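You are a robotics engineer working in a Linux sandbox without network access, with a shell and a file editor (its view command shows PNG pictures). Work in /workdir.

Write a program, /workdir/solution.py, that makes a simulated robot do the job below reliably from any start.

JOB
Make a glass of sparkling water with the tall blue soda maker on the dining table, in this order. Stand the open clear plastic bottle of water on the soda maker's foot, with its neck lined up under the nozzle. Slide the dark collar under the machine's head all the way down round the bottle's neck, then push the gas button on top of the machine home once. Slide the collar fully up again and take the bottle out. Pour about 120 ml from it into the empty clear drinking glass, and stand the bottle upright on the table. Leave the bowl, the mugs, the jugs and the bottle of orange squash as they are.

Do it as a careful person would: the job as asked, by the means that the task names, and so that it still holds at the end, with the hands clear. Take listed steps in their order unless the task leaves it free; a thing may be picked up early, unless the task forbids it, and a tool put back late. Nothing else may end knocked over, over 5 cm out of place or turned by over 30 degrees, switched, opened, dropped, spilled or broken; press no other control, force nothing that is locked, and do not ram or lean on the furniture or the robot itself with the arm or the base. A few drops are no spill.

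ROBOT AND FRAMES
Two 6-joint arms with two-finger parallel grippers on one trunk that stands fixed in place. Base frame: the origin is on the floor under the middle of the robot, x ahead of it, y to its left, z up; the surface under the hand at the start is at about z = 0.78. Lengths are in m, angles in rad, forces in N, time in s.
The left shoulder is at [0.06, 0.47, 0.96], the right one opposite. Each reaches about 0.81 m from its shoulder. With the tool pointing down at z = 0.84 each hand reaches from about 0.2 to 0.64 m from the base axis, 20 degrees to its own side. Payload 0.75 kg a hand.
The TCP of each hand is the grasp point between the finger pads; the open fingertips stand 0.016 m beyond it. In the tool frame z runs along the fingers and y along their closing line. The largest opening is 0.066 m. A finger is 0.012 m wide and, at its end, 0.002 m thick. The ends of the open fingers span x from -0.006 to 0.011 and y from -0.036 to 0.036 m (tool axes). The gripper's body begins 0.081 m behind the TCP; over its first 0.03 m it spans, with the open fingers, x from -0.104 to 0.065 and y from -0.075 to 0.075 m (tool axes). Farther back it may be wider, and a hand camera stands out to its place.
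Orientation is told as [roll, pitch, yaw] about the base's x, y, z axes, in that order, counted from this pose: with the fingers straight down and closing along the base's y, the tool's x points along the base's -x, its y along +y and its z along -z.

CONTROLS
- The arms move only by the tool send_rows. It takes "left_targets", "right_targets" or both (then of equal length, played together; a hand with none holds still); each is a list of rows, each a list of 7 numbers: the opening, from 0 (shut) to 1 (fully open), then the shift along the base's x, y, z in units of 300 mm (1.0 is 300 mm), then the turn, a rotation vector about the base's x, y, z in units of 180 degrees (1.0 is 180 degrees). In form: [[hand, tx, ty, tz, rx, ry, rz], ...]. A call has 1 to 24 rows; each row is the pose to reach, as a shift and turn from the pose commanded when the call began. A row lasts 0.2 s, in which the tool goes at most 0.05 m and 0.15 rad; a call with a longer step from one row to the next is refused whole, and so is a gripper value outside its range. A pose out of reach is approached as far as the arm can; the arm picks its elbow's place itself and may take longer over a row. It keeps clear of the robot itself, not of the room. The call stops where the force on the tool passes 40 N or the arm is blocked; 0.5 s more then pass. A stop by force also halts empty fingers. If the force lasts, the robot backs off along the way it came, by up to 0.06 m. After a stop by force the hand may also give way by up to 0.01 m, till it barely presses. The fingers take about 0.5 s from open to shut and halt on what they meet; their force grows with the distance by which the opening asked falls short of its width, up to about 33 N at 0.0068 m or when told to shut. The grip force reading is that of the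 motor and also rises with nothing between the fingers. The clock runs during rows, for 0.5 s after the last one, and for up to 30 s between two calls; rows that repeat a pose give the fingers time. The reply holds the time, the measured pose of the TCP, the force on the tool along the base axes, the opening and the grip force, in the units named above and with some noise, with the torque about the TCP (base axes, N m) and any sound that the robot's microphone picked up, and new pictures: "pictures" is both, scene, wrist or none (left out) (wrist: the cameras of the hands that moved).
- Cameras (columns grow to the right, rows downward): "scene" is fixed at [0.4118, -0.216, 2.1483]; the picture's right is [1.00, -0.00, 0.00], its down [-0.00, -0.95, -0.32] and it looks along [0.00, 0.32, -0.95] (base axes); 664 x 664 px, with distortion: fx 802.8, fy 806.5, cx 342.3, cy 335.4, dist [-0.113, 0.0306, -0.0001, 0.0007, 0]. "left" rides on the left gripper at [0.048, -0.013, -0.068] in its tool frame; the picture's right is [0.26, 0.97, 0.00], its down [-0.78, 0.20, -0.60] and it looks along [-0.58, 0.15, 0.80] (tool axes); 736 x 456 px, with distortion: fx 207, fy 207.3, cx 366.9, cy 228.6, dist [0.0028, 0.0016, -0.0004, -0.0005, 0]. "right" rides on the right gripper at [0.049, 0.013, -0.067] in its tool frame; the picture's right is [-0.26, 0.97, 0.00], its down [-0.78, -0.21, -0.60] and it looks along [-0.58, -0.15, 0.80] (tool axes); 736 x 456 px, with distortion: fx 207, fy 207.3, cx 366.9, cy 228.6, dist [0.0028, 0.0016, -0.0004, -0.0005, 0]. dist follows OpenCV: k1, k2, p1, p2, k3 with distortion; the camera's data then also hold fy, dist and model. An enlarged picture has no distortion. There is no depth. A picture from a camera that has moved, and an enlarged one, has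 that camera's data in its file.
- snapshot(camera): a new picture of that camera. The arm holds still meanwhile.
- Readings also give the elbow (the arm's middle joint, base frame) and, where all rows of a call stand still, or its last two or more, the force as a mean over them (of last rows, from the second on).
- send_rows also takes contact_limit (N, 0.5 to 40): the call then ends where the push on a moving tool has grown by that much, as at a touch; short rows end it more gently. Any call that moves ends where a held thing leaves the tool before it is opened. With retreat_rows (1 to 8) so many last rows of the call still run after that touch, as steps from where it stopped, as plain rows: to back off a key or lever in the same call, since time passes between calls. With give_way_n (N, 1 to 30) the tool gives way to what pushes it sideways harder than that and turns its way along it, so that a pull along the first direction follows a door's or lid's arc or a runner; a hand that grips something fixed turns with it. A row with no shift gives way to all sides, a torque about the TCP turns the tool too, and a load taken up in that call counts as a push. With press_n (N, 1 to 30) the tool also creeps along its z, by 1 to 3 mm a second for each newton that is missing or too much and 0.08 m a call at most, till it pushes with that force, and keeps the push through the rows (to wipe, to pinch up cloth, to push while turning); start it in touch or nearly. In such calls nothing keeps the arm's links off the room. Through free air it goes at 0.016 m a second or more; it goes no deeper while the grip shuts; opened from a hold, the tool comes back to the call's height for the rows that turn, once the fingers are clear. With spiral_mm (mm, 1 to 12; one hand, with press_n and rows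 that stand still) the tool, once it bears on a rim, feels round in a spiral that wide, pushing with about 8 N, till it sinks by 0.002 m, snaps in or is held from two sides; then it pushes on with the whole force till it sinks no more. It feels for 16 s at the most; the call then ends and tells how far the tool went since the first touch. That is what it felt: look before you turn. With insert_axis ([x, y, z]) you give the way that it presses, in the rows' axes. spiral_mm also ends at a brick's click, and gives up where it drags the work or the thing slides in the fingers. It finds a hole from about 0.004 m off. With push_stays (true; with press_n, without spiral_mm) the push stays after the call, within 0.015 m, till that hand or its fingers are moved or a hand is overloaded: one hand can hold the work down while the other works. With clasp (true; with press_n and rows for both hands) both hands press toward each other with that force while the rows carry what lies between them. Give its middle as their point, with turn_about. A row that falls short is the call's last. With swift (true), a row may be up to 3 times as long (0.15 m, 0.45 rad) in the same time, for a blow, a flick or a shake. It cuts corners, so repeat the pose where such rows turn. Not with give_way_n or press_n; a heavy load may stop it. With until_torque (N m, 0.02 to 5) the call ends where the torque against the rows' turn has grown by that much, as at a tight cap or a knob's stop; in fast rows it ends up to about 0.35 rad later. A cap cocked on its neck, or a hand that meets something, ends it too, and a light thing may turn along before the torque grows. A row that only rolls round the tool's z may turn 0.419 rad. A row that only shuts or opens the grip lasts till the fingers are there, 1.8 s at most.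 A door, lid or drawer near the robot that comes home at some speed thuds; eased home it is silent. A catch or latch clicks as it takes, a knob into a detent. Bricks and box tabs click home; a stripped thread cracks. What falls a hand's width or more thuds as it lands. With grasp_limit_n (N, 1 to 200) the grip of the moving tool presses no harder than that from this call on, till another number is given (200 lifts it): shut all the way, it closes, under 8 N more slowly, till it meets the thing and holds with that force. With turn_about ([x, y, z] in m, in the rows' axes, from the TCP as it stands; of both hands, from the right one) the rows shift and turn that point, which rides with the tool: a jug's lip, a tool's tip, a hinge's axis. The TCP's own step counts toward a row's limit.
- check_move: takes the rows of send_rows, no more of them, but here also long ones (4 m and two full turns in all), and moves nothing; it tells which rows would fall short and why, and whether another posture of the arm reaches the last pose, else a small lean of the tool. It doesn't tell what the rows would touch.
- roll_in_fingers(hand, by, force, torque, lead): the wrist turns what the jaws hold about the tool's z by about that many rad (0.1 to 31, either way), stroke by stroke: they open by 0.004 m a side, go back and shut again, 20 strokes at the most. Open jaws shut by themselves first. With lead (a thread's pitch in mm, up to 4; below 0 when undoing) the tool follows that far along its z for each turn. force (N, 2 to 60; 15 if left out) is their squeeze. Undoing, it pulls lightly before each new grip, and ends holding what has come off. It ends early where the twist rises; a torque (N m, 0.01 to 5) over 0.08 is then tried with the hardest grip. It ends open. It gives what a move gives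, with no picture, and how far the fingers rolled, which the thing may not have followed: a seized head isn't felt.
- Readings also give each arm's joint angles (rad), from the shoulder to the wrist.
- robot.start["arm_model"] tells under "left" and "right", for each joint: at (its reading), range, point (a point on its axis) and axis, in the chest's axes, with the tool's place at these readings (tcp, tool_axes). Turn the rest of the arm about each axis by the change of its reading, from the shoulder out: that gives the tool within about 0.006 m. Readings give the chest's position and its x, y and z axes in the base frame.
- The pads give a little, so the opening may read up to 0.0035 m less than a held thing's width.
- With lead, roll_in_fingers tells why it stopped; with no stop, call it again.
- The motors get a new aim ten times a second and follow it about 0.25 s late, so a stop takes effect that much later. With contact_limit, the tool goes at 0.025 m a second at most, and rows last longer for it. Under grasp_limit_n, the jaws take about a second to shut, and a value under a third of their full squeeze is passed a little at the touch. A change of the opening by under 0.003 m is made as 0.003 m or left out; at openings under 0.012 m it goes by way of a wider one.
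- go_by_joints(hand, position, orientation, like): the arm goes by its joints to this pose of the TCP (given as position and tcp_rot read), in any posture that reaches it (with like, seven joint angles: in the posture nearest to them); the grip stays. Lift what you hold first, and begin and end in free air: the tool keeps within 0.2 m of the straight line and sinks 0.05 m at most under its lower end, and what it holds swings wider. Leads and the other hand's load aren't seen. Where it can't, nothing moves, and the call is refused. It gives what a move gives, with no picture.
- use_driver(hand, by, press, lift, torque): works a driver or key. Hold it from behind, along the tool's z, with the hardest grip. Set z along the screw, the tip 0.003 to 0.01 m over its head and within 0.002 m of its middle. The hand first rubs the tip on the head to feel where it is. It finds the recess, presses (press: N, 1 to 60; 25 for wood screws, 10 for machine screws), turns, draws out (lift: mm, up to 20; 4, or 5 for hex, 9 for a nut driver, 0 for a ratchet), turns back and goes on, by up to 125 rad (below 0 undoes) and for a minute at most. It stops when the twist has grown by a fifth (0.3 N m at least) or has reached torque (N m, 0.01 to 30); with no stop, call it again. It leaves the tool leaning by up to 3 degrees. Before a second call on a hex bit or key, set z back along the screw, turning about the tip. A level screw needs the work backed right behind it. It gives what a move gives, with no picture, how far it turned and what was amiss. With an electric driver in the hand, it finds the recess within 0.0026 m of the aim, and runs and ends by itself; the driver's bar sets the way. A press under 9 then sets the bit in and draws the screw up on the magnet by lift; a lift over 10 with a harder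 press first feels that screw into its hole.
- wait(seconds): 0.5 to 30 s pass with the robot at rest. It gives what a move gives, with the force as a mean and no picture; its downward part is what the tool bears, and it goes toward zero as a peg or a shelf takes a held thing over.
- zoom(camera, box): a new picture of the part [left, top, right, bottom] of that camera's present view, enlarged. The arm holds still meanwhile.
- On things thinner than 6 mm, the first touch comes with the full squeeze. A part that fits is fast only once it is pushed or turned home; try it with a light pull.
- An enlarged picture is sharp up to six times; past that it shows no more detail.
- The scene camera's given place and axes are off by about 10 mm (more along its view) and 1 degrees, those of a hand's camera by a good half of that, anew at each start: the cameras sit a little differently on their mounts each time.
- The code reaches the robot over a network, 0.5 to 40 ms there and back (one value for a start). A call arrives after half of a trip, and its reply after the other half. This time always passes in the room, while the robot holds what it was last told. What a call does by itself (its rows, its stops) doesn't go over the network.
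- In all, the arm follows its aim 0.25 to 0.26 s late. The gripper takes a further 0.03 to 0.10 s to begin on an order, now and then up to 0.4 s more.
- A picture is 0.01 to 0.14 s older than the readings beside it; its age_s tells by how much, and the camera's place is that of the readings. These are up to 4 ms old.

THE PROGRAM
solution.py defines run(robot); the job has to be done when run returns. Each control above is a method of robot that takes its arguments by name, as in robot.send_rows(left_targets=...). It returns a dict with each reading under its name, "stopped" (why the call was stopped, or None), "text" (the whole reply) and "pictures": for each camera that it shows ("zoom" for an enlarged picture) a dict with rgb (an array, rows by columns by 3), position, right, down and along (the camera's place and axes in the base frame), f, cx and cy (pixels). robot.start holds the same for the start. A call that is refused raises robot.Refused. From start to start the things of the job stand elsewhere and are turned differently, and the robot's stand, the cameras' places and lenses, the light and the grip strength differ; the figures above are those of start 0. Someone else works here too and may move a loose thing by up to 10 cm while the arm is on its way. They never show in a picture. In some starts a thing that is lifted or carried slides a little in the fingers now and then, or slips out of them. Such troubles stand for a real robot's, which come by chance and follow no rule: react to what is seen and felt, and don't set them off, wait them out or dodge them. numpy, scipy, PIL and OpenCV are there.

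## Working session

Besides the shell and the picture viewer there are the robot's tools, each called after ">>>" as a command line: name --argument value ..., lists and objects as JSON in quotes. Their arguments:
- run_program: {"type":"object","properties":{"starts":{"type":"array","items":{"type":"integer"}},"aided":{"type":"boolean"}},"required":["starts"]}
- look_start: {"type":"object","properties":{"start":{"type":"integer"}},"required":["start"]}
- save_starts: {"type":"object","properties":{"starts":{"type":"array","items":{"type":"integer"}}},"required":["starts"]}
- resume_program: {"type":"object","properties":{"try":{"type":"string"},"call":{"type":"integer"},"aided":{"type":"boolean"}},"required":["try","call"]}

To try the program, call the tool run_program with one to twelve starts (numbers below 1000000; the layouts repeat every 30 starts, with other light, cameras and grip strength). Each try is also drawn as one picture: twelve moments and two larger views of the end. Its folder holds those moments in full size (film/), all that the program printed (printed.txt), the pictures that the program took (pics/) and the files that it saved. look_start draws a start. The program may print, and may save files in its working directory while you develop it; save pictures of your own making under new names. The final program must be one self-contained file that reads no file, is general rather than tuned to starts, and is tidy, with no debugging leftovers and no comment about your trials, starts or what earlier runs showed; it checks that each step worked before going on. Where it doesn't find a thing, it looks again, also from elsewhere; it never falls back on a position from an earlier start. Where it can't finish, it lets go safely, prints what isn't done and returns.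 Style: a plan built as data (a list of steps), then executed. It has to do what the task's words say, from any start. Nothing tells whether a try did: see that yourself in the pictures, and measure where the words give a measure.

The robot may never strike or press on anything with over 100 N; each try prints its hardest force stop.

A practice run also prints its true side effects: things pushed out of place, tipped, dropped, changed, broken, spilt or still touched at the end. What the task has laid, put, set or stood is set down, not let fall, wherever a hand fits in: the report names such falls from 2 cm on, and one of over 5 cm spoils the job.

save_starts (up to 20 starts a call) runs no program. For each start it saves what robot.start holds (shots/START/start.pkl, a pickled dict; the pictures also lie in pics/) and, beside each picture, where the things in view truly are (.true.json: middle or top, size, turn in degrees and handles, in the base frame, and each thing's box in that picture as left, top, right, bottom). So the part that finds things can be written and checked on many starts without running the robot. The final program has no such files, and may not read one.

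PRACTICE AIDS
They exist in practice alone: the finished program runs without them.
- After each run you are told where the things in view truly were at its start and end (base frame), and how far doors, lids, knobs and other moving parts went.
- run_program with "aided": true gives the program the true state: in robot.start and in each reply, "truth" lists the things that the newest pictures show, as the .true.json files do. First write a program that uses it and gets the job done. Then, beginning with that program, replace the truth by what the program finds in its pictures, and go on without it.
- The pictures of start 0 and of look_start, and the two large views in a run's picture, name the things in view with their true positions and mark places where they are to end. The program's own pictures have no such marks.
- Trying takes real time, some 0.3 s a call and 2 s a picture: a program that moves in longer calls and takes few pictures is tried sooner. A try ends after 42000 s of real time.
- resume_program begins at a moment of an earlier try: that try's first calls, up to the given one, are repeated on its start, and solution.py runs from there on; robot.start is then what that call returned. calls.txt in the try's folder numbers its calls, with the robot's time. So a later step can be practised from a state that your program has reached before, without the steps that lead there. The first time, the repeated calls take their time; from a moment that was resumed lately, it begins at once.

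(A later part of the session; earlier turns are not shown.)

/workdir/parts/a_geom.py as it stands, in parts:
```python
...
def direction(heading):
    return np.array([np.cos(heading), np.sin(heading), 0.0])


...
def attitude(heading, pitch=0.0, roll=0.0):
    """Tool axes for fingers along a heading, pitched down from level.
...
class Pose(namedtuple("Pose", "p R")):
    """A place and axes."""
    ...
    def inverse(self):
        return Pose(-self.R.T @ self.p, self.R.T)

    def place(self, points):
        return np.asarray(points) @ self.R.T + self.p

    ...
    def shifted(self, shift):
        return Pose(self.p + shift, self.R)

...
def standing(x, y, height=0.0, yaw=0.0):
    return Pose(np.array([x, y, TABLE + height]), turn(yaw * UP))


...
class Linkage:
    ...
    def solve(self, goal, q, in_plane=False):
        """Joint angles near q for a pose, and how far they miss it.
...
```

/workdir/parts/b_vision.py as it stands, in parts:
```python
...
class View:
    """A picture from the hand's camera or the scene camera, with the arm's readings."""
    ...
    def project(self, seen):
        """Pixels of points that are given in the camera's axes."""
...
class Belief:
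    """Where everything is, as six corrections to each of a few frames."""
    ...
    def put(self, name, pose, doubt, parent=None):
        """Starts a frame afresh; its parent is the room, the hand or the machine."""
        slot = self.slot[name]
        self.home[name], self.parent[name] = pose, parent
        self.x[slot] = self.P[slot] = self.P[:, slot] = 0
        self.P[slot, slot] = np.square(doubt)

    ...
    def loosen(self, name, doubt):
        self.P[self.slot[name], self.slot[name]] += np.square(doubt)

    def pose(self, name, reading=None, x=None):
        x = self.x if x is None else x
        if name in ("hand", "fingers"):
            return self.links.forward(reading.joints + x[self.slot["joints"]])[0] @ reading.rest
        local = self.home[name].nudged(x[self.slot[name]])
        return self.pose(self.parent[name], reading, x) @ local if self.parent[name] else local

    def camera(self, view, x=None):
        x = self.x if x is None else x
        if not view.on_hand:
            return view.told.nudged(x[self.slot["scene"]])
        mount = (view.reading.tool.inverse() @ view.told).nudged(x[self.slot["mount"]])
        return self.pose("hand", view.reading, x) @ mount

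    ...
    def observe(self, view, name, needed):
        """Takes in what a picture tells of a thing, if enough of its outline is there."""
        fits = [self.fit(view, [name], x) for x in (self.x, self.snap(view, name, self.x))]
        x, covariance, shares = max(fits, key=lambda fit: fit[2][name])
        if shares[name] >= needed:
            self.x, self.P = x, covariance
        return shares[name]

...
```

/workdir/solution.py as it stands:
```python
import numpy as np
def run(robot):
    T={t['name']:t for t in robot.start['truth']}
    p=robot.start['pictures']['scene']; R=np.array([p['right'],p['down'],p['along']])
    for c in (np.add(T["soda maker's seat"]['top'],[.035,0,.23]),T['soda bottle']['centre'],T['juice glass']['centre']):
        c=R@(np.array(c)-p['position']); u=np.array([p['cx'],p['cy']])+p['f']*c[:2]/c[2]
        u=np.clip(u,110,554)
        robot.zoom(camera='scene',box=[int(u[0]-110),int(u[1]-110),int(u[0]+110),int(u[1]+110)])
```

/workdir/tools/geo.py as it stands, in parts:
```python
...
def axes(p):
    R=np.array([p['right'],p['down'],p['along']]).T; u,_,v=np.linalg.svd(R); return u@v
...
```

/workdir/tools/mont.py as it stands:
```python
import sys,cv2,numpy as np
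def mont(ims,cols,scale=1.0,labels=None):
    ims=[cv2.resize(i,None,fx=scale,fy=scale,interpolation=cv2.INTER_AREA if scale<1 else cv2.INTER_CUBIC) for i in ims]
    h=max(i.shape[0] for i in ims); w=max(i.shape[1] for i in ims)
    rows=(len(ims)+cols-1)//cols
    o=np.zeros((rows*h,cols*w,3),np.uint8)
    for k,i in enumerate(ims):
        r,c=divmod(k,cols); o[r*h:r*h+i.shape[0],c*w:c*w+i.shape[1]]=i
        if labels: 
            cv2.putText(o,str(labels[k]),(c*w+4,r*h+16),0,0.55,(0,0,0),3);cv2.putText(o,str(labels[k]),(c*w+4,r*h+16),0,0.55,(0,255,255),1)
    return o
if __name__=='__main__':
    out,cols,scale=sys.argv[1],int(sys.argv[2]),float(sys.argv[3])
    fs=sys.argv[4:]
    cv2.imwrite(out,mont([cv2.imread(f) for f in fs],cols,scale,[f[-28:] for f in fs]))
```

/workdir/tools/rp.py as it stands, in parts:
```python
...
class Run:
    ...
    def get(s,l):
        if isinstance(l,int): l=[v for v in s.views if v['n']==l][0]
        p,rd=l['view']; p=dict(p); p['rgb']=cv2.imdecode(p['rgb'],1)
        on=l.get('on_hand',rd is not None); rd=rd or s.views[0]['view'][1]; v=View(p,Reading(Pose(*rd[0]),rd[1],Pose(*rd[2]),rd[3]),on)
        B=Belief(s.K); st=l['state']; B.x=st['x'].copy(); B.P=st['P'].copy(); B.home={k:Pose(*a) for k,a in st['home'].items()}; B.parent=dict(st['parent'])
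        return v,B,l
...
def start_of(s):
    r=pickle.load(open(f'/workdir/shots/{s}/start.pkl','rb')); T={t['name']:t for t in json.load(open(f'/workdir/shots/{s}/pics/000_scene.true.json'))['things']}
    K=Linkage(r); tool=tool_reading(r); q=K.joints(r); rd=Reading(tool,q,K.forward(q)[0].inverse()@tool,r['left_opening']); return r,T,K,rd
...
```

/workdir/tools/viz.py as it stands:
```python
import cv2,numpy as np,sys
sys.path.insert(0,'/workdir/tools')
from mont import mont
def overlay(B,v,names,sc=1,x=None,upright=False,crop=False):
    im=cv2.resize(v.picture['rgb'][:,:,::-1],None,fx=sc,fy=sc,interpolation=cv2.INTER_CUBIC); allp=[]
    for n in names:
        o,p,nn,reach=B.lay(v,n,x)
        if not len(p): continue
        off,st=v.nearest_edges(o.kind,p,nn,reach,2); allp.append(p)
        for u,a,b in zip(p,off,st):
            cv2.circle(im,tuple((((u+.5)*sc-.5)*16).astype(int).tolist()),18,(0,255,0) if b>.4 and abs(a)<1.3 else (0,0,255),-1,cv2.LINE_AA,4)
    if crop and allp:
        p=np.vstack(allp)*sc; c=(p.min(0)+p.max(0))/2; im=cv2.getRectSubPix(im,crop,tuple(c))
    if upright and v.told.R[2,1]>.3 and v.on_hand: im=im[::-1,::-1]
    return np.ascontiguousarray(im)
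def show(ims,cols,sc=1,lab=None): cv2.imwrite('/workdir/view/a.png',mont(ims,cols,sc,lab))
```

View /workdir/view/a.png

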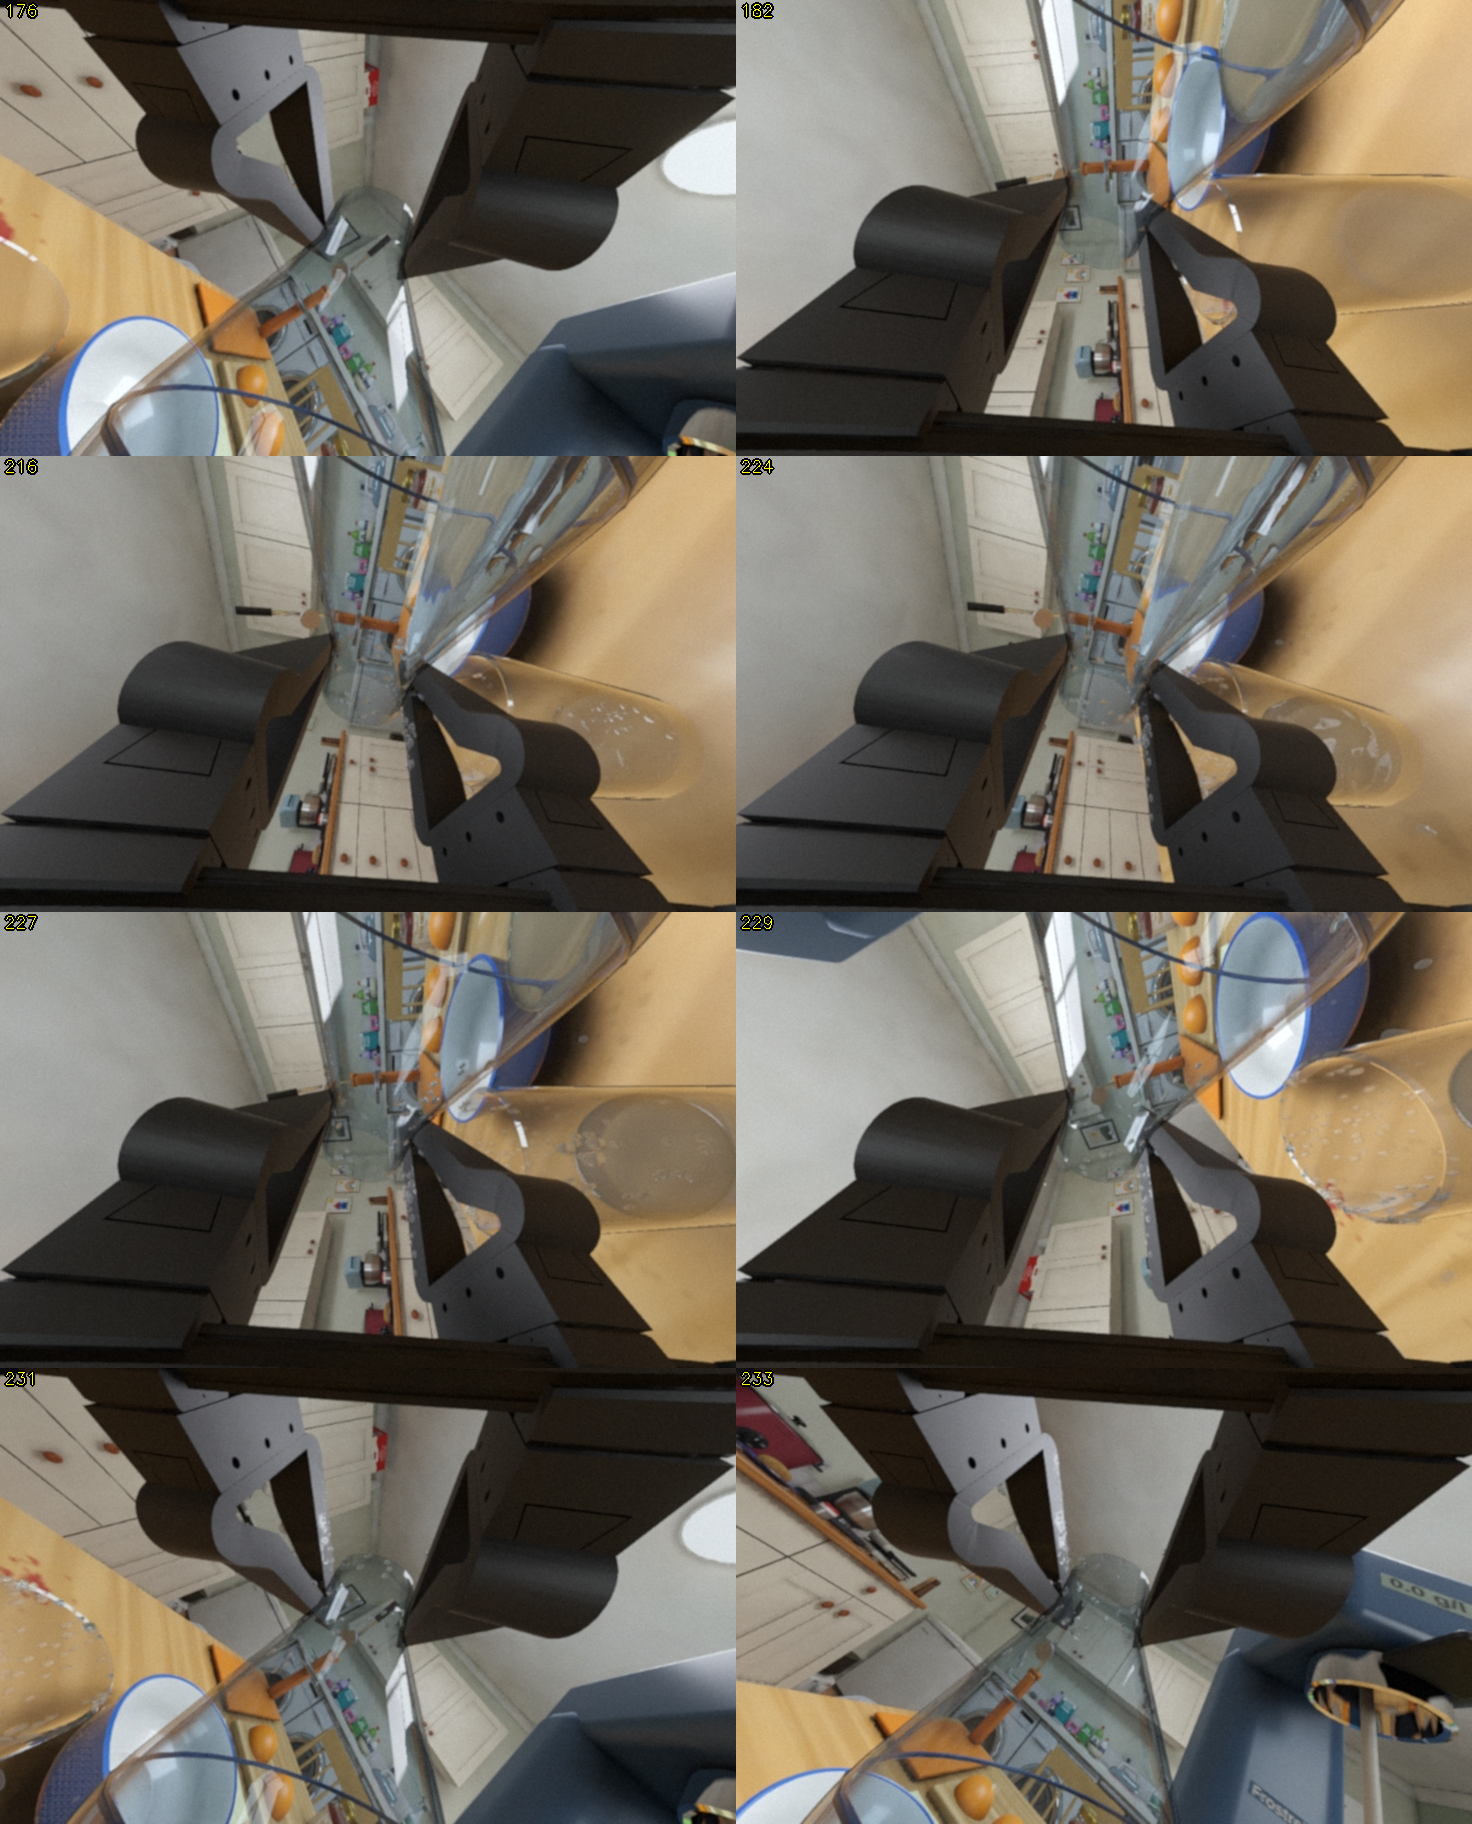

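```bash
cd /workdir/tools; python3 - <<'E'
from rp import *
for n in ('008','009'):
    R=Run(n); print(n,R.views[0].get('NECK'))
r,T,K,rd=start_of(0)
print(K.points.round(3),K.axes.round(2),K.limits.round(2))
for z in (.92,.994,1.02,1.12):
    o=[]
    for d in np.arange(.22,.80,.03):
        p=K.shoulder+d*direction(-.5); p[2]=z
        q,miss=K.solve(Pose(p,attitude(-.5)),np.array([.5,-.3,2.5,0,-.7,0]),True)
        o.append(f'{d:.2f}:'+(f'{q[1]:.1f},{q[2]:.1f},{q[4]:.1f}' if miss<.002 else 'X'))
    print(z,' '.join(o))
for s in range(30):
    r,T,K,rd=start_of(s); g=np.array(T['juice glass']['centre']); b=np.array(T['soda bottle']['centre']); m=np.array(T["soda maker's seat"]['top'])
    print(s,'m',m[:2].round(2),'g',g[:2].round(2),round(np.linalg.norm((g-K.shoulder)[:2]),2),'b',b[:2].round(2),round(np.linalg.norm((b-K.shoulder)[:2]),2),'cam',np.round(r['pictures']['scene']['position'],2),K.shoulder.round(3))
E
grep -E "shut" ../runs/008_start0/printed.txt | cut -c1-200; python3 mont.py ../view/a.png 3 0.9 ../shots/{2,7,8,13,15,17}/pics/000_scene.png
```

```text
008 None
009 0.218
[[0.06  0.47  0.912]
 [0.06  0.47  0.96 ]
 [0.018 0.47  1.263]
 [0.208 0.47  1.326]
 [0.302 0.471 1.357]
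 [0.302 0.47  1.252]] [[ 0.    0.   -1.  ]
 [-0.    1.    0.  ]
 [-0.    1.    0.  ]
 [-0.95 -0.   -0.31]
 [-0.    1.   -0.  ]
 [ 0.01  0.    1.  ]] [[-3.05  3.05]
 [-1.82  1.22]
 [ 0.03  3.11]
 [-3.05  3.05]
 [-1.83  2.2 ]
 [-3.05  3.05]]
0.92 0.22:X 0.25:X 0.28:X 0.31:0.4,2.9,-1.8 0.34:0.4,2.9,-1.6 0.37:0.4,2.8,-1.5 0.40:0.4,2.7,-1.5 0.43:0.4,2.5,-1.4 0.46:0.4,2.4,-1.3 0.49:0.5,2.3,-1.2 0.52:0.5,2.2,-1.1 0.55:0.6,2.1,-1.1 0.58:0.6,2.0,-1.0 0.61:0.7,1.8,-0.9 0.64:0.7,1.7,-0.9 0.67:0.8,1.6,-0.8 0.70:0.9,1.4,-0.7 0.73:1.0,1.2,-0.6 0.76:1.1,1.0,-0.5 0.79:X
0.994 0.22:X 0.25:X 0.28:-0.4,3.0,-1.1 0.31:-0.3,3.0,-1.1 0.34:-0.2,2.9,-1.1 0.37:-0.1,2.8,-1.1 0.40:0.0,2.7,-1.1 0.43:0.1,2.5,-1.1 0.46:0.1,2.4,-1.0 0.49:0.2,2.3,-1.0 0.52:0.3,2.2,-0.9 0.55:0.3,2.1,-0.9 0.58:0.4,2.0,-0.8 0.61:0.5,1.8,-0.8 0.64:0.6,1.7,-0.7 0.67:0.6,1.6,-0.6 0.70:0.7,1.4,-0.5 0.73:0.8,1.2,-0.4 0.76:0.9,1.0,-0.3 0.79:1.1,0.6,-0.2
1.02 0.22:X 0.25:-0.9,3.1,-0.6 0.28:-0.6,3.0,-0.8 0.31:-0.4,2.9,-0.9 0.34:-0.3,2.8,-0.9 0.37:-0.2,2.7,-1.0 0.40:-0.1,2.6,-1.0 0.43:-0.0,2.5,-0.9 0.46:0.1,2.4,-0.9 0.49:0.1,2.3,-0.9 0.52:0.2,2.2,-0.8 0.55:0.3,2.1,-0.8 0.58:0.3,2.0,-0.7 0.61:0.4,1.8,-0.7 0.64:0.5,1.7,-0.6 0.67:0.6,1.5,-0.6 0.70:0.7,1.4,-0.5 0.73:0.8,1.2,-0.4 0.76:0.9,0.9,-0.3 0.79:1.1,0.6,-0.1
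1.12 0.22:-1.3,2.8,0.1 0.25:-1.1,2.8,-0.1 0.28:-1.0,2.7,-0.2 0.31:-0.8,2.7,-0.3 0.34:-0.7,2.6,-0.4 0.37:-0.5,2.5,-0.4 0.40:-0.4,2.5,-0.5 0.43:-0.3,2.4,-0.5 0.46:-0.2,2.3,-0.5 0.49:-0.1,2.2,-0.5 0.52:-0.0,2.1,-0.5 0.55:0.1,2.0,-0.5 0.58:0.2,1.8,-0.4 0.61:0.3,1.7,-0.4 0.64:0.3,1.6,-0.3 0.67:0.4,1.4,-0.3 0.70:0.5,1.2,-0.2 0.73:0.7,1.0,-0.1 0.76:0.8,0.8,-0.0 0.79:X
0 m [0.59 0.2 ] g [0.52 0.45] 0.46 b [ 0.36 -0.01] 0.57 cam [ 0.41 -0.22  2.15] [0.06 0.47 0.96]
1 m [0.59 0.2 ] g [0.44 0.34] 0.4 b [0.35 0.02] 0.54 cam [ 0.4  -0.11  2.09] [0.06 0.47 0.96]
2 m [0.59 0.2 ] g [0.34 0.34] 0.31 b [0.36 0.04] 0.52 cam [0.28 0.08 2.09] [0.06 0.47 0.96]
3 m [0.59 0.2 ] g [0.38 0.35] 0.34 b [0.4 0. ] 0.58 cam [ 0.54 -0.11  2.08] [0.06 0.47 0.96]
4 m [0.59 0.2 ] g [0.49 0.39] 0.44 b [0.4  0.12] 0.49 cam [ 0.31 -0.02  2.13] [0.06 0.47 0.96]
5 m [0.59 0.2 ] g [0.36 0.3 ] 0.34 b [0.42 0.09] 0.52 cam [0.3  0.07 2.08] [0.06 0.47 0.96]
6 m [0.59 0.2 ] g [0.39 0.24] 0.41 b [ 0.53 -0.1 ] 0.73 cam [ 0.44 -0.08  2.08] [0.06 0.47 0.96]
7 m [0.59 0.2 ] g [0.34 0.46] 0.28 b [ 0.39 -0.1 ] 0.66 cam [ 0.39 -0.22  2.15] [0.06 0.47 0.96]
8 m [0.59 0.2 ] g [0.34 0.46] 0.28 b [0.47 0.02] 0.61 cam [ 0.6  -0.11  2.16] [0.06 0.47 0.96]
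9 m [0.59 0.2 ] g [0.39 0.39] 0.34 b [ 0.47 -0.09] 0.69 cam [ 0.33 -0.14  2.11] [0.06 0.47 0.96]
10 m [0.59 0.2 ] g [0.44 0.41] 0.39 b [ 0.5  -0.12] 0.73 cam [ 0.34 -0.07  2.13] [0.06 0.47 0.96]
11 m [0.59 0.2 ] g [0.42 0.41] 0.37 b [ 0.46 -0.02] 0.64 cam [ 0.42 -0.09  2.13] [0.06 0.47 0.96]
12 m [0.59 0.25] g [0.41 0.4 ] 0.36 b [0.53 0.09] 0.6 cam [ 0.49 -0.09  2.13] [0.06 0.47 0.96]
13 m [0.59 0.2 ] g [0.35 0.44] 0.29 b [0.4  0.08] 0.52 cam [0.34 0.04 2.16] [0.06 0.47 0.96]
14 m [0.59 0.2 ] g [0.34 0.26] 0.35 b [0.38 0.  ] 0.57 cam [ 0.31 -0.03  2.08] [0.06 0.47 0.96]
15 m [0.59 0.25] g [0.33 0.35] 0.29 b [0.35 0.05] 0.51 cam [0.09 0.12 2.06] [0.06 0.47 0.96]
16 m [0.59 0.3 ] g [0.41 0.32] 0.38 b [ 0.43 -0.04] 0.64 cam [ 0.63 -0.23  2.07] [0.06 0.47 0.96]
17 m [0.59 0.3 ] g [0.43 0.34] 0.39 b [0.38 0.04] 0.53 cam [ 0.21 -0.03  2.12] [0.06 0.47 0.96]
18 m [0.59 0.2 ] g [0.38 0.38] 0.33 b [ 0.45 -0.06] 0.66 cam [ 0.38 -0.22  2.09] [0.06 0.47 0.96]
19 m [0.59 0.2 ] g [0.53 0.43] 0.47 b [ 0.37 -0.1 ] 0.65 cam [ 0.36 -0.15  2.15] [0.06 0.47 0.96]
20 m [0.59 0.2 ] g [0.49 0.4 ] 0.44 b [0.34 0.1 ] 0.46 cam [0.24 0.06 2.13] [0.06 0.47 0.96]
21 m [0.59 0.2 ] g [0.52 0.36] 0.48 b [0.54 0.04] 0.64 cam [ 0.3  -0.29  2.05] [0.06 0.47 0.96]
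22 m [0.59 0.2 ] g [0.44 0.33] 0.4 b [ 0.53 -0.01] 0.67 cam [ 0.47 -0.08  2.08] [0.06 0.47 0.96]
23 m [0.59 0.25] g [0.45 0.42] 0.39 b [0.35 0.06] 0.5 cam [0.23 0.06 2.13] [0.06 0.47 0.96]
24 m [0.59 0.2 ] g [0.52 0.4 ] 0.46 b [0.41 0.03] 0.56 cam [ 0.61 -0.16  2.1 ] [0.06 0.47 0.96]
25 m [0.59 0.2 ] g [0.48 0.33] 0.45 b [0.39 0.07] 0.52 cam [ 0.3  -0.02  2.08] [0.06 0.47 0.96]
26 m [0.59 0.2 ] g [0.48 0.32] 0.44 b [ 0.48 -0.1 ] 0.71 cam [ 0.34 -0.04  2.08] [0.06 0.47 0.96]
27 m [0.59 0.2 ] g [0.45 0.44] 0.39 b [0.36 0.08] 0.48 cam [0.22 0.05 2.15] [0.06 0.47 0.96]
28 m [0.59 0.2 ] g [0.44 0.35] 0.4 b [0.52 0.03] 0.63 cam [ 0.56 -0.12  2.08] [0.06 0.47 0.96]
29 m [0.59 0.2 ] g [0.54 0.39] 0.49 b [0.42 0.11] 0.51 cam [ 0.25 -0.16  2.11] [0.06 0.47 0.96]
19 t22 shut: hand [-224.4, -215.8, 210.7] miss [1.4, -2.0, -3.4] [-0.7, 0.3, 1.2] lag [0.1, -1.0, -0.2, -0.1, 0.9, -0.3] F [2.0, -4.0, -0.0] op 0.0398 33.2
75 t78 tab shut: hand [-60.8, -1.6, 341.1] miss [1.3, -1.6, -0.4] [-0.1, -0.1, -0.4] lag [0.3, -0.0, -0.5, 2.3, -0.4, -2.0] F [-12.0, 6.0, -1.0] op 0.0062 32.6
{'name': 'soda maker gas button', 'centre': [0.609, 0.198, 1.234], 'handles': [[0.609, 0.198, 1.238]], 'moves': 'slides', 'axis': [0.0, 0.0, -1.0], 'now': 0.0013, 'shut_open': [0.0, 0.004], 'n': 97}
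{'name': 'soda maker gas button', 'centre': [0.609, 0.198, 1.236], 'handles': [[0.609, 0.198, 1.239]], 'moves': 'slides', 'axis': [0.0, 0.0, -1.0], 'now': 0.0001, 'shut_open': [0.0, 0.004], 'n': 99}
{'name': 'soda maker gas button', 'centre': [0.609, 0.198, 1.234], 'handles': [[0.609, 0.198, 1.238]], 'moves': 'slides', 'axis': [0.0, 0.0, -1.0], 'now': 0.0018, 'shut_open': [0.0, 0.004], 'n': 101}
{'name': 'soda maker gas button', 'centre': [0.609, 0.198, 1.232], 'handles': [[0.609, 0.198, 1.235]], 'moves': 'slides', 'axis': [0.0, 0.0, -1.0], 'now': 0.004, 'shut_open': [0.0, 0.004], 'n': 103}
{'name': 'soda maker gas button', 'centre': [0.609, 0.198, 1.232], 'handles': [[0.609, 0.198, 1.235]], 'moves': 'slides', 'axis': [0.0, 0.0, -1.0], 'now': 0.004, 'shut_open': [0.0, 0.004], 'n': 105}
{'name': 'soda maker gas button', 'centre': [0.609, 0.198, 1.232], 'handles': [[0.609, 0.198, 1.235]], 'moves': 'slides', 'axis': [0.0, 0.0, -1.0], 'now': 0.004, 'shut_open': [0.0, 0.004], 'n': 107}
```

View /workdir/view/a.png

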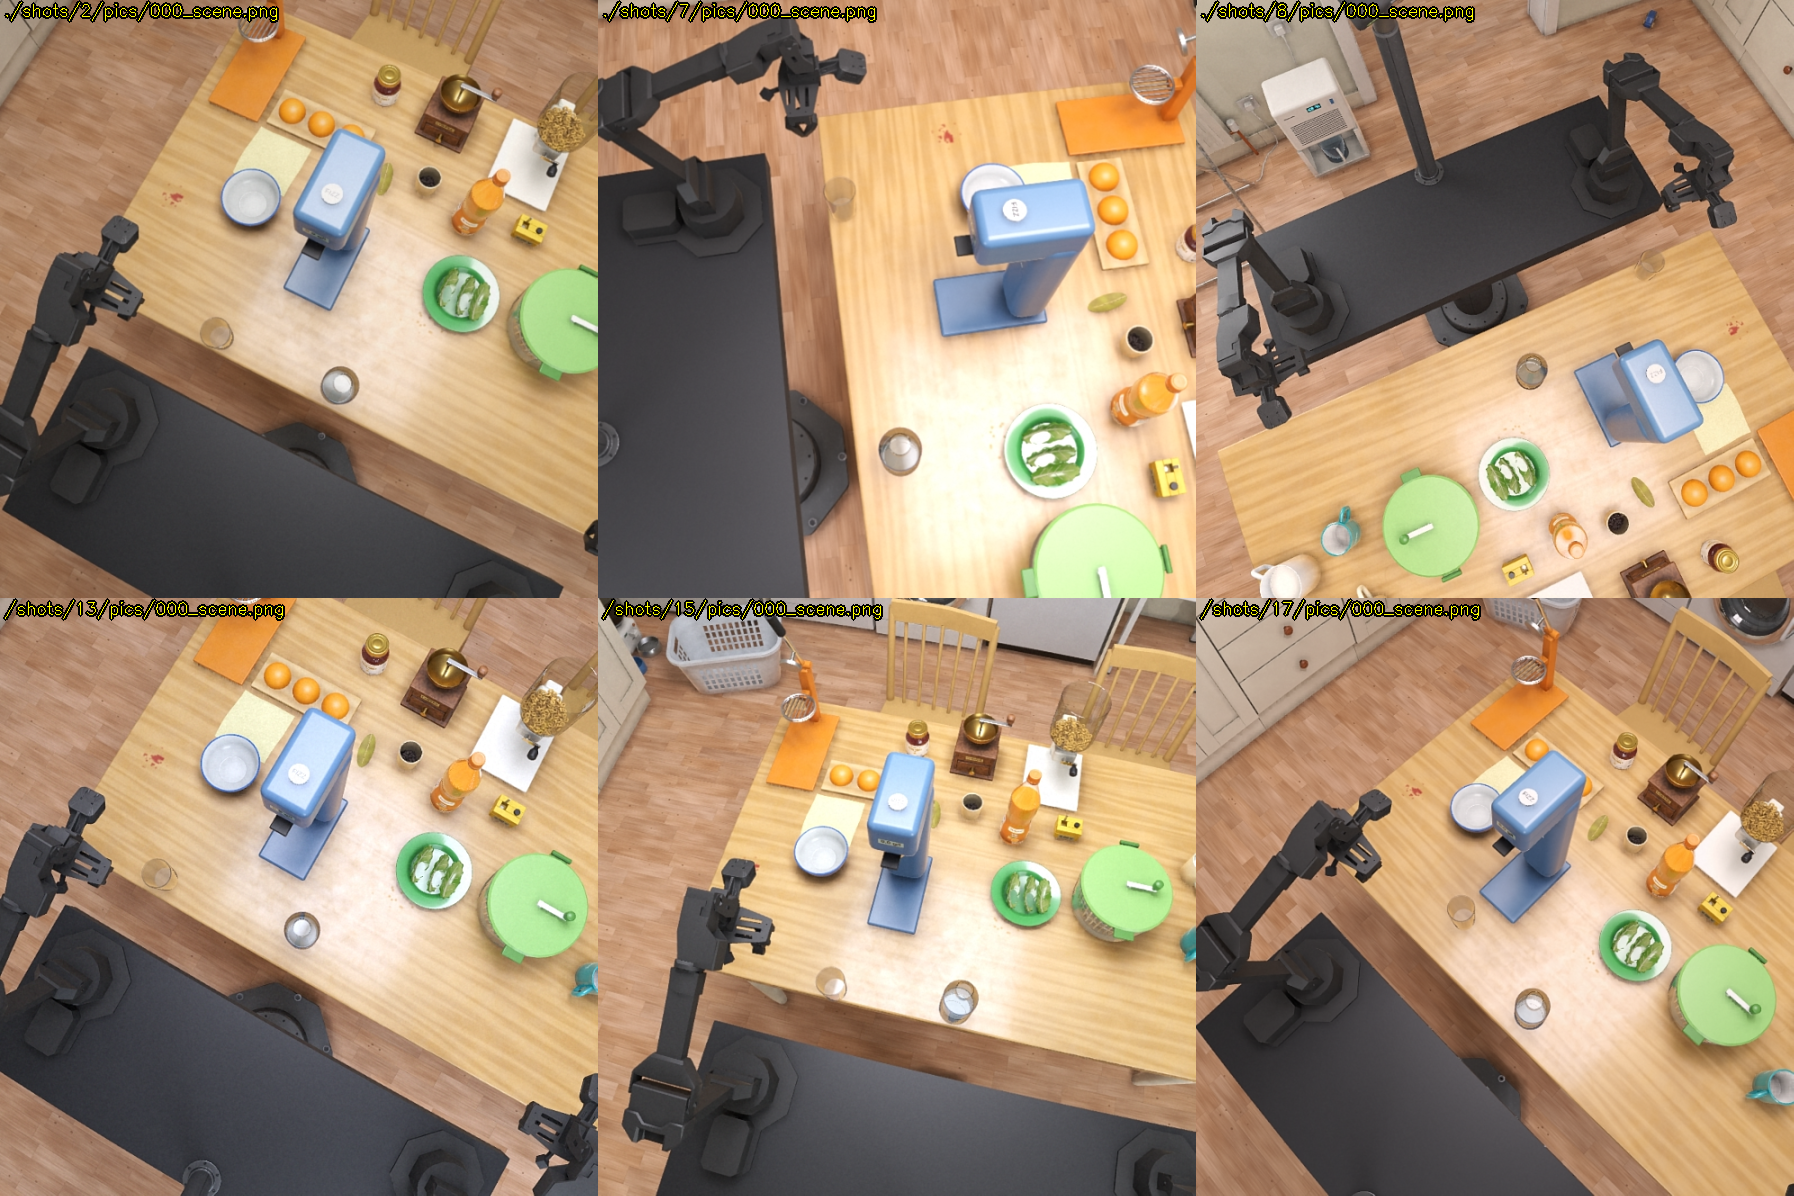

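```bash
cd /workdir/tools; python3 - <<'E'
from rp import *
from scipy.optimize import least_squares
def tri(obs):
    V=[]
    for s,u in obs:
        r,T,K,rd=start_of(s); B=Belief(K); v=View(r['pictures']['scene'],rd,False)
        seat=np.array(T["soda maker's seat"]['top']); B.put('machine',standing(*seat[:2]),[1e-4]*6); B.observe(v,'machine',.3)
        V.append((v,B.camera(v).inverse(),np.array(u)/.9))
    f=lambda p:np.concatenate([v.project(c.place(p))-u for v,c,u in V]); s=least_squares(f,[.2,.5,.9]); return s.x.round(3),s.fun.round(1)
print(tri([(2,(86,348)),(7,(167,155)),(15,(116,423)),(17,(126,315)),(13,(66,309)),(8,(465,206))]))
E
grep -n "check_move" -r /workdir/runs/*/solution.py /workdir/parts | head -3; grep -rn -i "fall short\|falls short" /workdir/runs/*/printed.txt | head -5; sed -n 1,60p /workdir/runs/009_start0/printed.txt | cut -c1-250
```

```text
(array([0.171, 0.613, 0.804]), array([ 5.1, -2.5, -0.2,  0.2,  1. ,  3.6, -2.3,  0.1, -1.2, -2.7,  1.1, -2.8]))
fingers 1.0
      bottle true [-228.0, -213.0, 114.0] tilt 0 err [-1.5, -0.9, 0.1] est tilt 0.0; glass true [-69.0, 248.0, 48.0] tilt 0 err [0.6, 0.7, -0.5] est tilt 0.0; collar 0.0006 est 0.0000; m [10.5, 14.9] 0.0 dq [-0.0, -0.0, -0.0, -0.0, 0.0, -0.0]
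1 t5 up: hand [-215.3, 103.2, 340.8] miss [-0.7, 0.9, 0.8] [0.2, -0.0, -0.1] lag [0.6, -0.7, 0.2, 1.3, -0.8, -1.0] F [11.0, -5.0, 3.0] op 0.066 0.1
   look 2 {'machine': 0.83} 
      bottle true [-228.0, -213.0, 114.0] tilt 0 err [-1.8, -0.5, 0.1] est tilt 0.0; glass true [-69.0, 248.0, 48.0] tilt 0 err [1.0, 0.8, -0.5] est tilt 0.0; collar 0.0006 est 0.0000; m [9.6, 13.5] 0.3 dq [-2.9, -0.2, -0.3, -1.3, -0.1, -1.8]
   look 4 {'machine': 0.73} 
      bottle true [-228.0, -213.0, 114.0] tilt 0 err [-2.0, -0.2, 0.1] est tilt 0.0; glass true [-69.0, 248.0, 48.0] tilt 0 err [1.4, 0.9, -0.6] est tilt 0.0; collar 0.0006 est 0.0000; m [8.1, 13.6] 0.7 dq [-3.1, -0.7, 0.3, -1.9, -0.4, -2.1]
6 t11 off: hand [-315.5, -78.3, 219.2] miss [0.9, 0.2, 1.1] [-0.2, -0.2, 0.3] lag [0.1, 0.1, -0.5, 0.4, -0.2, -0.1] F [-7.0, 8.0, 3.0] op 0.066 0.1
   look 7 {'machine': 0.94, 'bottle': 0.68} 
      bottle true [-228.0, -213.0, 114.0] tilt 0 err [0.6, -0.7, 0.1] est tilt 0.0; glass true [-69.0, 248.0, 48.0] tilt 0 err [1.3, 0.8, -0.5] est tilt 0.0; collar 0.0006 est 0.0000; m [7.6, 13.5] 0.8 dq [-3.3, -1.0, 1.4, -0.9, -1.3, -3.5]
8 t13 near0: hand [-265.3, -154.5, 217.8] miss [-0.1, 0.3, -0.3] [0.2, -0.1, 0.9] lag [-0.0, 0.3, -0.7, -0.3, -0.3, 0.5] F [-5.0, 13.0, 3.0] op 0.066 0.1
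8 t13 near: hand [-265.3, -154.5, 217.8] miss [-0.1, 0.3, -0.3] [0.2, -0.1, 0.9] lag [-0.0, 0.3, -0.7, -0.3, -0.3, 0.5] F [-5.0, 13.0, 3.0] op 0.066 0.1
   look 9 {'machine': 1.0, 'bottle': 0.58} 
      bottle true [-228.0, -213.0, 114.0] tilt 0 err [1.7, -1.7, 0.1] est tilt 0.0; glass true [-69.0, 248.0, 48.0] tilt 0 err [1.1, 0.7, -0.5] est tilt 0.0; collar 0.0006 est 0.0000; m [7.4, 13.5] 0.8 dq [-2.3, -1.2, 1.2, 0.6, -0.4, -4.1]
12 t16 at0: hand [-226.5, -213.3, 217.0] miss [-0.3, 1.3, -1.2] [0.2, 0.0, 1.3] lag [-0.0, 0.2, -1.0, 0.4, -0.2, 0.1] F [-8.0, 11.0, 2.0] op 0.066 0.1
17 t21 at: hand [-226.1, -214.8, 216.4] miss [0.2, -0.2, -1.7] [0.1, 0.2, 1.5] lag [0.0, -1.3, -0.9, -0.1, -0.3, -0.2] F [-2.0, 5.0, -8.0] op 0.066 0.1
   look 18 {'machine': 0.6, 'bottle': 0.59} 
      bottle true [-228.0, -213.0, 114.0] tilt 0 err [1.9, -1.9, 0.1] est tilt 0.0; glass true [-69.0, 248.0, 48.0] tilt 0 err [1.1, 0.7, -0.5] est tilt 0.0; collar 0.0006 est 0.0000; m [7.5, 13.4] 0.8 dq [-2.1, -0.7, 1.0, 0.9, -0.9, -4.2]
19 t23 shut: hand [-226.5, -217.3, 215.2] miss [-0.1, -2.8, -2.9] [-0.1, 0.0, 1.3] lag [0.2, -1.2, -0.8, 0.4, -0.5, -0.4] F [-3.0, 5.0, -2.0] op 0.0362 32.7
   look 20 {'machine': 0.75, 'bottle': 0.58} 
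      bottle true [-229.0, -214.0, 114.0] tilt 1 err [3.0, -0.8, 0.1] est tilt 0.0; glass true [-69.0, 248.0, 48.0] tilt 0 err [1.1, 0.7, -0.5] est tilt 0.0; collar 0.0006 est 0.0000; m [7.7, 13.3] 0.8 dq [-2.3, -0.5, 0.9, 0.7, -0.9, -3.9]
21 t25 lift0: hand [-225.8, -216.7, 238.4] miss [0.7, -2.3, -14.7] [1.2, 0.6, 1.3] lag [-0.1, -2.9, -0.9, 0.2, -0.3, -0.1] F [-0.0, -1.0, -16.0] op 0.0344 32.5
   look 22 {'machine': 0.8, 'bottle': 0.62} ('held', [1.4, -0.4, 0.1], [-0.0, -0.0])
      bottle true [-228.0, -213.0, 136.0] tilt 2 err [0.0, 0.5, -0.4] est tilt 1.6; glass true [-69.0, 248.0, 48.0] tilt 0 err [1.1, 0.7, -0.5] est tilt 0.0; collar 0.0006 est 0.0000; m [7.7, 13.3] 0.8 dq [-2.2, -0.5, 0.9, 0.7, -0.9, -3.9]
23 t27 lift: hand [-226.1, -213.9, 254.0] miss [0.4, 0.5, 0.9] [0.2, 0.1, 1.6] lag [-0.2, -2.7, -0.1, -0.4, -0.8, 0.3] F [9.0, -13.0, -13.0] op 0.0344 33.2
   look 24 {'machine': 0.8, 'bottle': 0.78} ('held', [1.6, -0.3, -0.2], [-0.7, 0.5])
      bottle true [-227.0, -212.0, 153.0] tilt 2 err [1.6, 0.3, -1.1] est tilt 0.9; glass true [-69.0, 248.0, 48.0] tilt 0 err [1.1, 0.7, -0.5] est tilt 0.0; collar 0.0006 est 0.0000; m [7.7, 13.3] 0.8 dq [-2.2, -0.5, 0.9, 0.7, -0.9, -3.9]
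25 t30 gate0: hand [-136.4, -26.8, 255.2] miss [-0.0, -0.7, 4.1] [0.1, -0.3, 1.3] lag [-0.1, -2.2, 0.1, -0.0, -1.3, 0.2] F [12.0, -11.0, -9.0] op 0.0344 32.1
   look 28 {'machine': 0.99, 'bottle': 0.64} ('held', [2.4, -0.4, -0.2], [-1.6, -0.2])
      bottle true [-136.0, -24.0, 150.0] tilt 2 err [1.2, -1.2, 1.1] est tilt 1.5; glass true [-69.0, 248.0, 48.0] tilt 0 err [1.1, 0.7, -0.5] est tilt 0.0; collar 0.0006 est 0.0000; m [7.6, 13.3] 0.8 dq [-2.4, -0.4, 0.6, 0.4, -1.1, -4.7]
32 t38 gate1: hand [-56.7, -11.7, 246.9] miss [0.6, 0.2, -0.1] [-0.2, 0.3, 1.2] lag [-0.0, -0.0, -1.2, 0.2, -0.9, -0.2] F [-14.0, 8.0, -3.0] op 0.0344 32.9
   look 33 {'machine': 0.92, 'bottle': 0.59} ('held', [2.5, -0.5, 0.0], [-1.5, -0.2])
      bottle true [-60.0, -11.0, 143.0] tilt 0 err [0.2, -1.6, 0.5] est tilt 0.5; glass true [-69.0, 248.0, 48.0] tilt 0 err [1.0, 0.6, -0.5] est tilt 0.0; collar 0.0006 est 0.0000; m [7.5, 13.5] 0.8 dq [-2.1, -0.4, 0.6, 0.8, -1.2, -4.7]
38 t43 gate2: hand [-42.8, -9.3, 238.2] miss [-0.1, -0.3, 0.1] [0.2, -0.1, 1.5] lag [0.0, -2.6, -1.1, -0.2, -0.8, 0.3] F [-2.0, 2.0, -17.0] op 0.0344 32.8
   look 39 {'machine': 0.91, 'bottle': 0.7} ('held', [2.5, -0.5, -0.3], [-1.5, -0.0])
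      bottle true [-45.0, -7.0, 135.0] tilt 1 err [0.6, -1.1, -0.0] est tilt 0.3; glass true [-69.0, 248.0, 48.0] tilt 0 err [1.0, 0.6, -0.5] est tilt 0.0; collar 0.0006 est 0.0000; m [7.4, 13.6] 0.8 dq [-2.1, -0.3, 0.5, 0.9, -1.2, -4.7]
42 t47 in0: hand [0.7, -0.7, 237.5] miss [-1.3, 0.5, -0.5] [0.1, 0.4, 1.4] lag [-0.2, -0.3, -1.3, -0.0, -0.4, -0.1] F [-16.0, 8.0, -2.0] op 0.0344 32.6
47 t52 in: hand [2.4, -0.9, 239.1] miss [0.4, 0.3, 1.1] [-0.4, -0.3, 1.5] lag [-0.1, -2.4, -1.1, -0.2, -0.7, 0.0] F [-2.0, 1.0, -10.0] op 0.0344 32.5
   look 48 {'machine': 0.82, 'bottle': 0.65} ('held', [2.8, -0.7, 0.1], [-1.4, 0.2])
      bottle true [0.0, 0.0, 136.0] tilt 1 err [1.1, -1.0, -1.6] est tilt 0.4; glass true [-69.0, 248.0, 48.0] tilt 0 err [1.0, 0.6, -0.5] est tilt 0.0; collar 0.0006 est 0.0000; m [7.4, 13.5] 0.8 dq [-2.0, -0.2, 0.5, 1.0, -1.2, -4.6]
49 t54 down: hand [1.9, 1.0, 233.8] miss [0.1, 1.8, -0.6] [0.4, -0.0, 1.9] lag [-0.0, -0.4, -0.3, -0.4, -0.7, 0.4] F [4.0, -1.0, 2.0] op 0.0344 32.0
50 t55 down: hand [2.2, 0.1, 232.8] miss [0.4, 0.9, 1.4] [0.3, -0.4, 1.6] lag [0.3, 0.2, -0.7, 0.2, -0.6, 0.5] F [-13.0, 9.0, 4.0] op 0.0344 32.7
   look 51 {'machine': 0.94, 'bottle': 0.61} ('held', [2.3, -0.8, 0.6], [-0.8, 0.3])
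      bottle true [0.0, 3.0, 131.0] tilt 1 err [0.4, -1.1, -2.4] est tilt 0.7; glass true [-69.0, 248.0, 48.0] tilt 0 err [1.0, 0.7, -0.5] est tilt 0.0; collar 0.0007 est 0.0000; m [7.4, 13.5] 0.8 dq [-2.0, -0.0, 0.6, 0.9, -1.4, -4.4]
53 t57 open: hand [2.0, -1.1, 230.4] miss [0.3, -0.3, -1.0] [0.0, -0.2, 1.5] lag [0.1, 0.0, -0.6, -0.1, -0.5, 0.4] F [-10.0, 6.0, 4.0] op 0.066 0.2
   look 54 {'machine': 0.89, 'bottle': 0.55} 
      bottle true [0.0, 5.0, 130.0] tilt 0 err [1.2, -0.3, -1.0] est tilt 0.0; glass true [-69.0, 248.0, 48.0] tilt 0 err [1.0, 0.7, -0.5] est tilt 0.0; collar 0.0007 est 0.0000; m [7.4, 13.5] 0.8 dq [-2.1, -0.0, 0.5, 0.8, -1.5, -4.5]
57 t61 out: hand [-53.6, 25.4, 233.5] miss [0.2, -1.2, 0.5] [0.2, -0.1, 1.3] lag [-0.0, -1.7, 0.5, 0.1, -1.2, 0.2] F [14.0, -8.0, -5.0] op 0.066 0.0
   look 58 {'machine': 0.66, 'bottle': 0.6} 
      bottle true [0.0, 5.0, 130.0] tilt 0 err [1.3, -0.3, -1.0] est tilt 0.0; glass true [-69.0, 248.0, 48.0] tilt 0 err [1.1, 0.7, -0.5] est tilt 0.0; collar 0.0007 est 0.0000; m [7.3, 13.4] 0.8 dq [-2.3, -0.2, 0.7, 0.5, -1.5, -4.4]
   look 60 {'machine': 0.87, 'bottle': 0.52} 
      bottle true [0.0, 5.0, 130.0] tilt 0 err [1.3, -0.2, -1.1] est tilt 0.0; glass true [-69.0, 248.0, 48.0] tilt 0 err [1.1, 0.7, -0.5] est tilt 0.0; collar 0.0007 est 0.0000; m [7.5, 13.3] 0.8 dq [-2.4, -0.8, 1.2, 0.6, -1.1, -4.6]
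63 t70 tab off: hand [-149.4, 47.4, 344.0] miss [-0.1, -1.5, 2.5] [-0.1, -0.3, 0.4] lag [-0.1, -1.0, -0.4, 0.7, -1.5, -0.4] F [1.0, -3.0, -5.0] op 0.066 0.0
   look 64 {'machine': 0.69, 'collar': 0.77} 
      bottle true [0.0, 5.0, 130.0] tilt 0 err [1.4, -0.0, -1.1] est tilt 0.0; glass true [-69.0, 248.0, 48.0] tilt 0 err [1.4, 0.8, -0.5] est tilt 0.0; collar 0.0007 est -0.0000; m [7.1, 13.0] 1.1 dq [-1.9, -0.9, 1.3, 0.5, -1.2, -4.2]
67 t74 tab near: hand [-96.2, 19.6, 341.4] miss [0.5, -0.2, -0.1] [-0.3, 0.3, 0.8] lag [0.1, 0.5, -0.7, 0.2, -1.5, 0.2] F [-11.0, 9.0, 0.0] op 0.036 0.0
   look 68 {'machine': 0.81, 'collar': 0.72} 
      bottle true [0.0, 5.0, 130.0] tilt 0 err [1.4, 0.0, -1.1] est tilt 0.0; glass true [-69.0, 248.0, 48.0] tilt 0 err [1.5, 0.8, -0.5] est tilt 0.0; collar 0.0007 est -0.0000; m [7.0, 13.1] 1.1 dq [-1.9, -0.9, 1.4, 0.3, -1.1, -4.0]
71 t77 tab: hand [-62.1, -0.2, 340.8] miss [-0.1, -0.2, -0.7] [0.1, 0.0, 0.6] lag [-0.1, 0.4, -0.9, 0.6, -0.5, -0.5] F [-18.0, 9.0, -4.0] op 0.036 0.0
   look 72 {'machine': 0.79, 'collar': 0.58} 
```

```bash
cd /workdir/tools; cat > t_false.py <<'E'
from rp import *
R=Run('009')
for n in (7,9,18,58,60):
    v,B,l=R.get(n); B.observe(v,'machine',.3); x,P,h=B.x.copy(),B.P.copy(),B.home['bottle']; B.loosen('bottle',[.004,.004,0,0,0,0]); s0=B.observe(v,'bottle',.3); p0=B.pose('bottle').p; o=[]
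    t0=time.time()
    for d in (.008,.015,.025,.04,.07):
        w=[]
        for k in range(6):
            B.x,B.P=x.copy(),P.copy(); B.home['bottle']=h.shifted(d*direction(k+.3)); B.loosen('bottle',[.004,.004,0,0,0,0]); s=B.observe(v,'bottle',0); e=np.linalg.norm(B.pose('bottle').p-p0)
            w.append(f'{s:.2f}'+('' if e>.003 else '*'))
        o.append(f'{d}: '+' '.join(w))
    print(n,round(s0,2),' | '.join(o),round((time.time()-t0)/30,2))
E
python3 t_false.py; timeout 500 python3 t_zoom.py
```

```text
7 0.7 0.008: 0.70* 0.65* 0.65 0.66* 0.69* 0.71 | 0.015: 0.71 0.62* 0.63 0.62 0.69* 0.71 | 0.025: 0.41 0.44 0.62 0.39 0.34 0.70 | 0.04: 0.34 0.44 0.55 0.28 0.34 0.49 | 0.07: 0.33 0.29 0.51 0.36 0.41 0.57 0.12
9 0.57 0.008: 0.60* 0.54* 0.58* 0.59* 0.60* 0.59* | 0.015: 0.57 0.55* 0.55 0.49 0.47 0.50 | 0.025: 0.50 0.34 0.42 0.37 0.34 0.43 | 0.04: 0.28 0.28 0.30 0.27 0.28 0.39 | 0.07: 0.16 0.24 0.17 0.32 0.25 0.37 0.14
18 0.63 0.008: 0.62* 0.73* 0.71* 0.71* 0.72* 0.74* | 0.015: 0.62 0.73* 0.71* 0.57* 0.29 0.40 | 0.025: 0.44 0.33 0.28 0.26 0.21 0.40 | 0.04: 0.20 0.17 0.10 0.25 0.32 0.31 | 0.07: 0.26 0.24 0.05 0.15 0.33 0.41 0.09
58 0.54 0.008: 0.55* 0.55* 0.53* 0.53* 0.52* 0.55* | 0.015: 0.55* 0.40 0.53* 0.52* 0.34 0.54* | 0.025: 0.34 0.21 0.39 0.44 0.33 0.38 | 0.04: 0.22 0.16 0.21 0.33 0.20 0.37 | 0.07: 0.31 0.24 0.15 0.36 0.35 0.25 0.1
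60 0.56 0.008: 0.53* 0.53* 0.55 0.55 0.52* 0.50 | 0.015: 0.51 0.29 0.57 0.55 0.35 0.50 | 0.025: 0.29 0.23 0.41 0.27 0.28 0.29 | 0.04: 0.28 0.27 0.37 0.26 0.26 0.30 | 0.07: 0.22 0.17 0.24 0.20 0.20 0.23 0.08
1 mach 0.74 0.67 [-5.3, 3.9] yaw 0.2 | bottle 0.81 sh 0.87 0.76 err [-0.4, -0.2] false 0.75 | glass 0.83 sh 0.92 0.92 err [-0.6, -0.2] false 0.92 1.6
2 mach 0.79 0.66 [-3.1, -5.2] yaw 0.0 | bottle 0.78 sh 0.84 0.61 err [-2.5, -0.2] false 0.60 | glass 0.88 sh 0.91 0.96 err [-2.2, 0.2] false 0.96 1.3
3 mach 0.73 0.63 [0.6, 2.8] yaw 0.1 | bottle 0.84 sh 0.88 0.55 err [-1.1, -0.8] false 0.67 | glass 0.69 sh 0.90 0.91 err [-0.8, -0.1] false 0.91 1.4
4 mach 0.78 0.65 [-1.0, -0.3] yaw 0.4 | bottle 0.85 sh 0.88 0.64 err [-1.2, 0.3] false 0.63 | glass 0.84 sh 0.88 0.93 err [-0.6, 0.2] false 0.93 1.3
5 mach 0.76 0.64 [-2.1, -3.9] yaw 0.4 | bottle 0.83 sh 0.88 0.67 err [-0.7, 0.3] false 0.67 | glass 0.82 sh 0.93 0.91 err [-1.1, -0.1] false 0.91 1.3
6 mach 0.83 0.68 [5.1, -2.7] yaw -0.6 | bottle 0.58 sh 0.71 0.69 err [-0.2, -0.4] false 0.73 | glass 0.87 sh 0.98 0.95 err [-0.7, -0.6] false 0.97 1.4
7 mach 0.78 0.69 [-2.1, 6.8] yaw 0.9 | bottle 0.85 sh 0.90 0.67 err [-1.7, -1.5] false 0.70 | glass 0.51 sh 0.61 0.81 err [-1.2, 0.4] false 0.81 1.3
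8 mach 0.76 0.70 [-5.0, -3.8] yaw 0.5 | bottle 0.86 sh 0.89 0.72 err [-1.1, -0.9] false 0.77 | glass 0.61 sh 0.78 0.77 err [-1.3, 0.4] false 0.91 1.1
9 mach 0.95 0.58 [9.5, -4.2] yaw 0.1 | bottle 0.76 sh 0.85 0.63 err [0.3, -5.8] false 0.64 | glass 0.62 sh 0.87 0.85 err [-1.4, -8.1] false 0.88 1.2
10 mach 0.80 0.66 [-9.0, -1.4] yaw 0.5 | bottle 0.81 sh 0.87 0.62 err [-0.1, -0.4] false 0.64 | glass 0.80 sh 0.93 0.93 err [-0.6, -0.0] false 0.92 1.3
11 mach 0.70 0.65 [4.9, -12.9] yaw -1.5 | bottle 0.78 sh 0.85 0.63 err [-1.1, -0.7] false 0.77 | glass 0.84 sh 0.96 0.92 err [-0.7, 0.0] false 0.92 1.6
12 mach 0.86 0.69 [7.3, -9.6] yaw 0.4 | bottle 0.75 sh 0.83 0.67 err [-1.1, -0.5] false 0.66 | glass 0.73 sh 0.90 0.90 err [-0.6, -0.1] false 0.90 1.6
```

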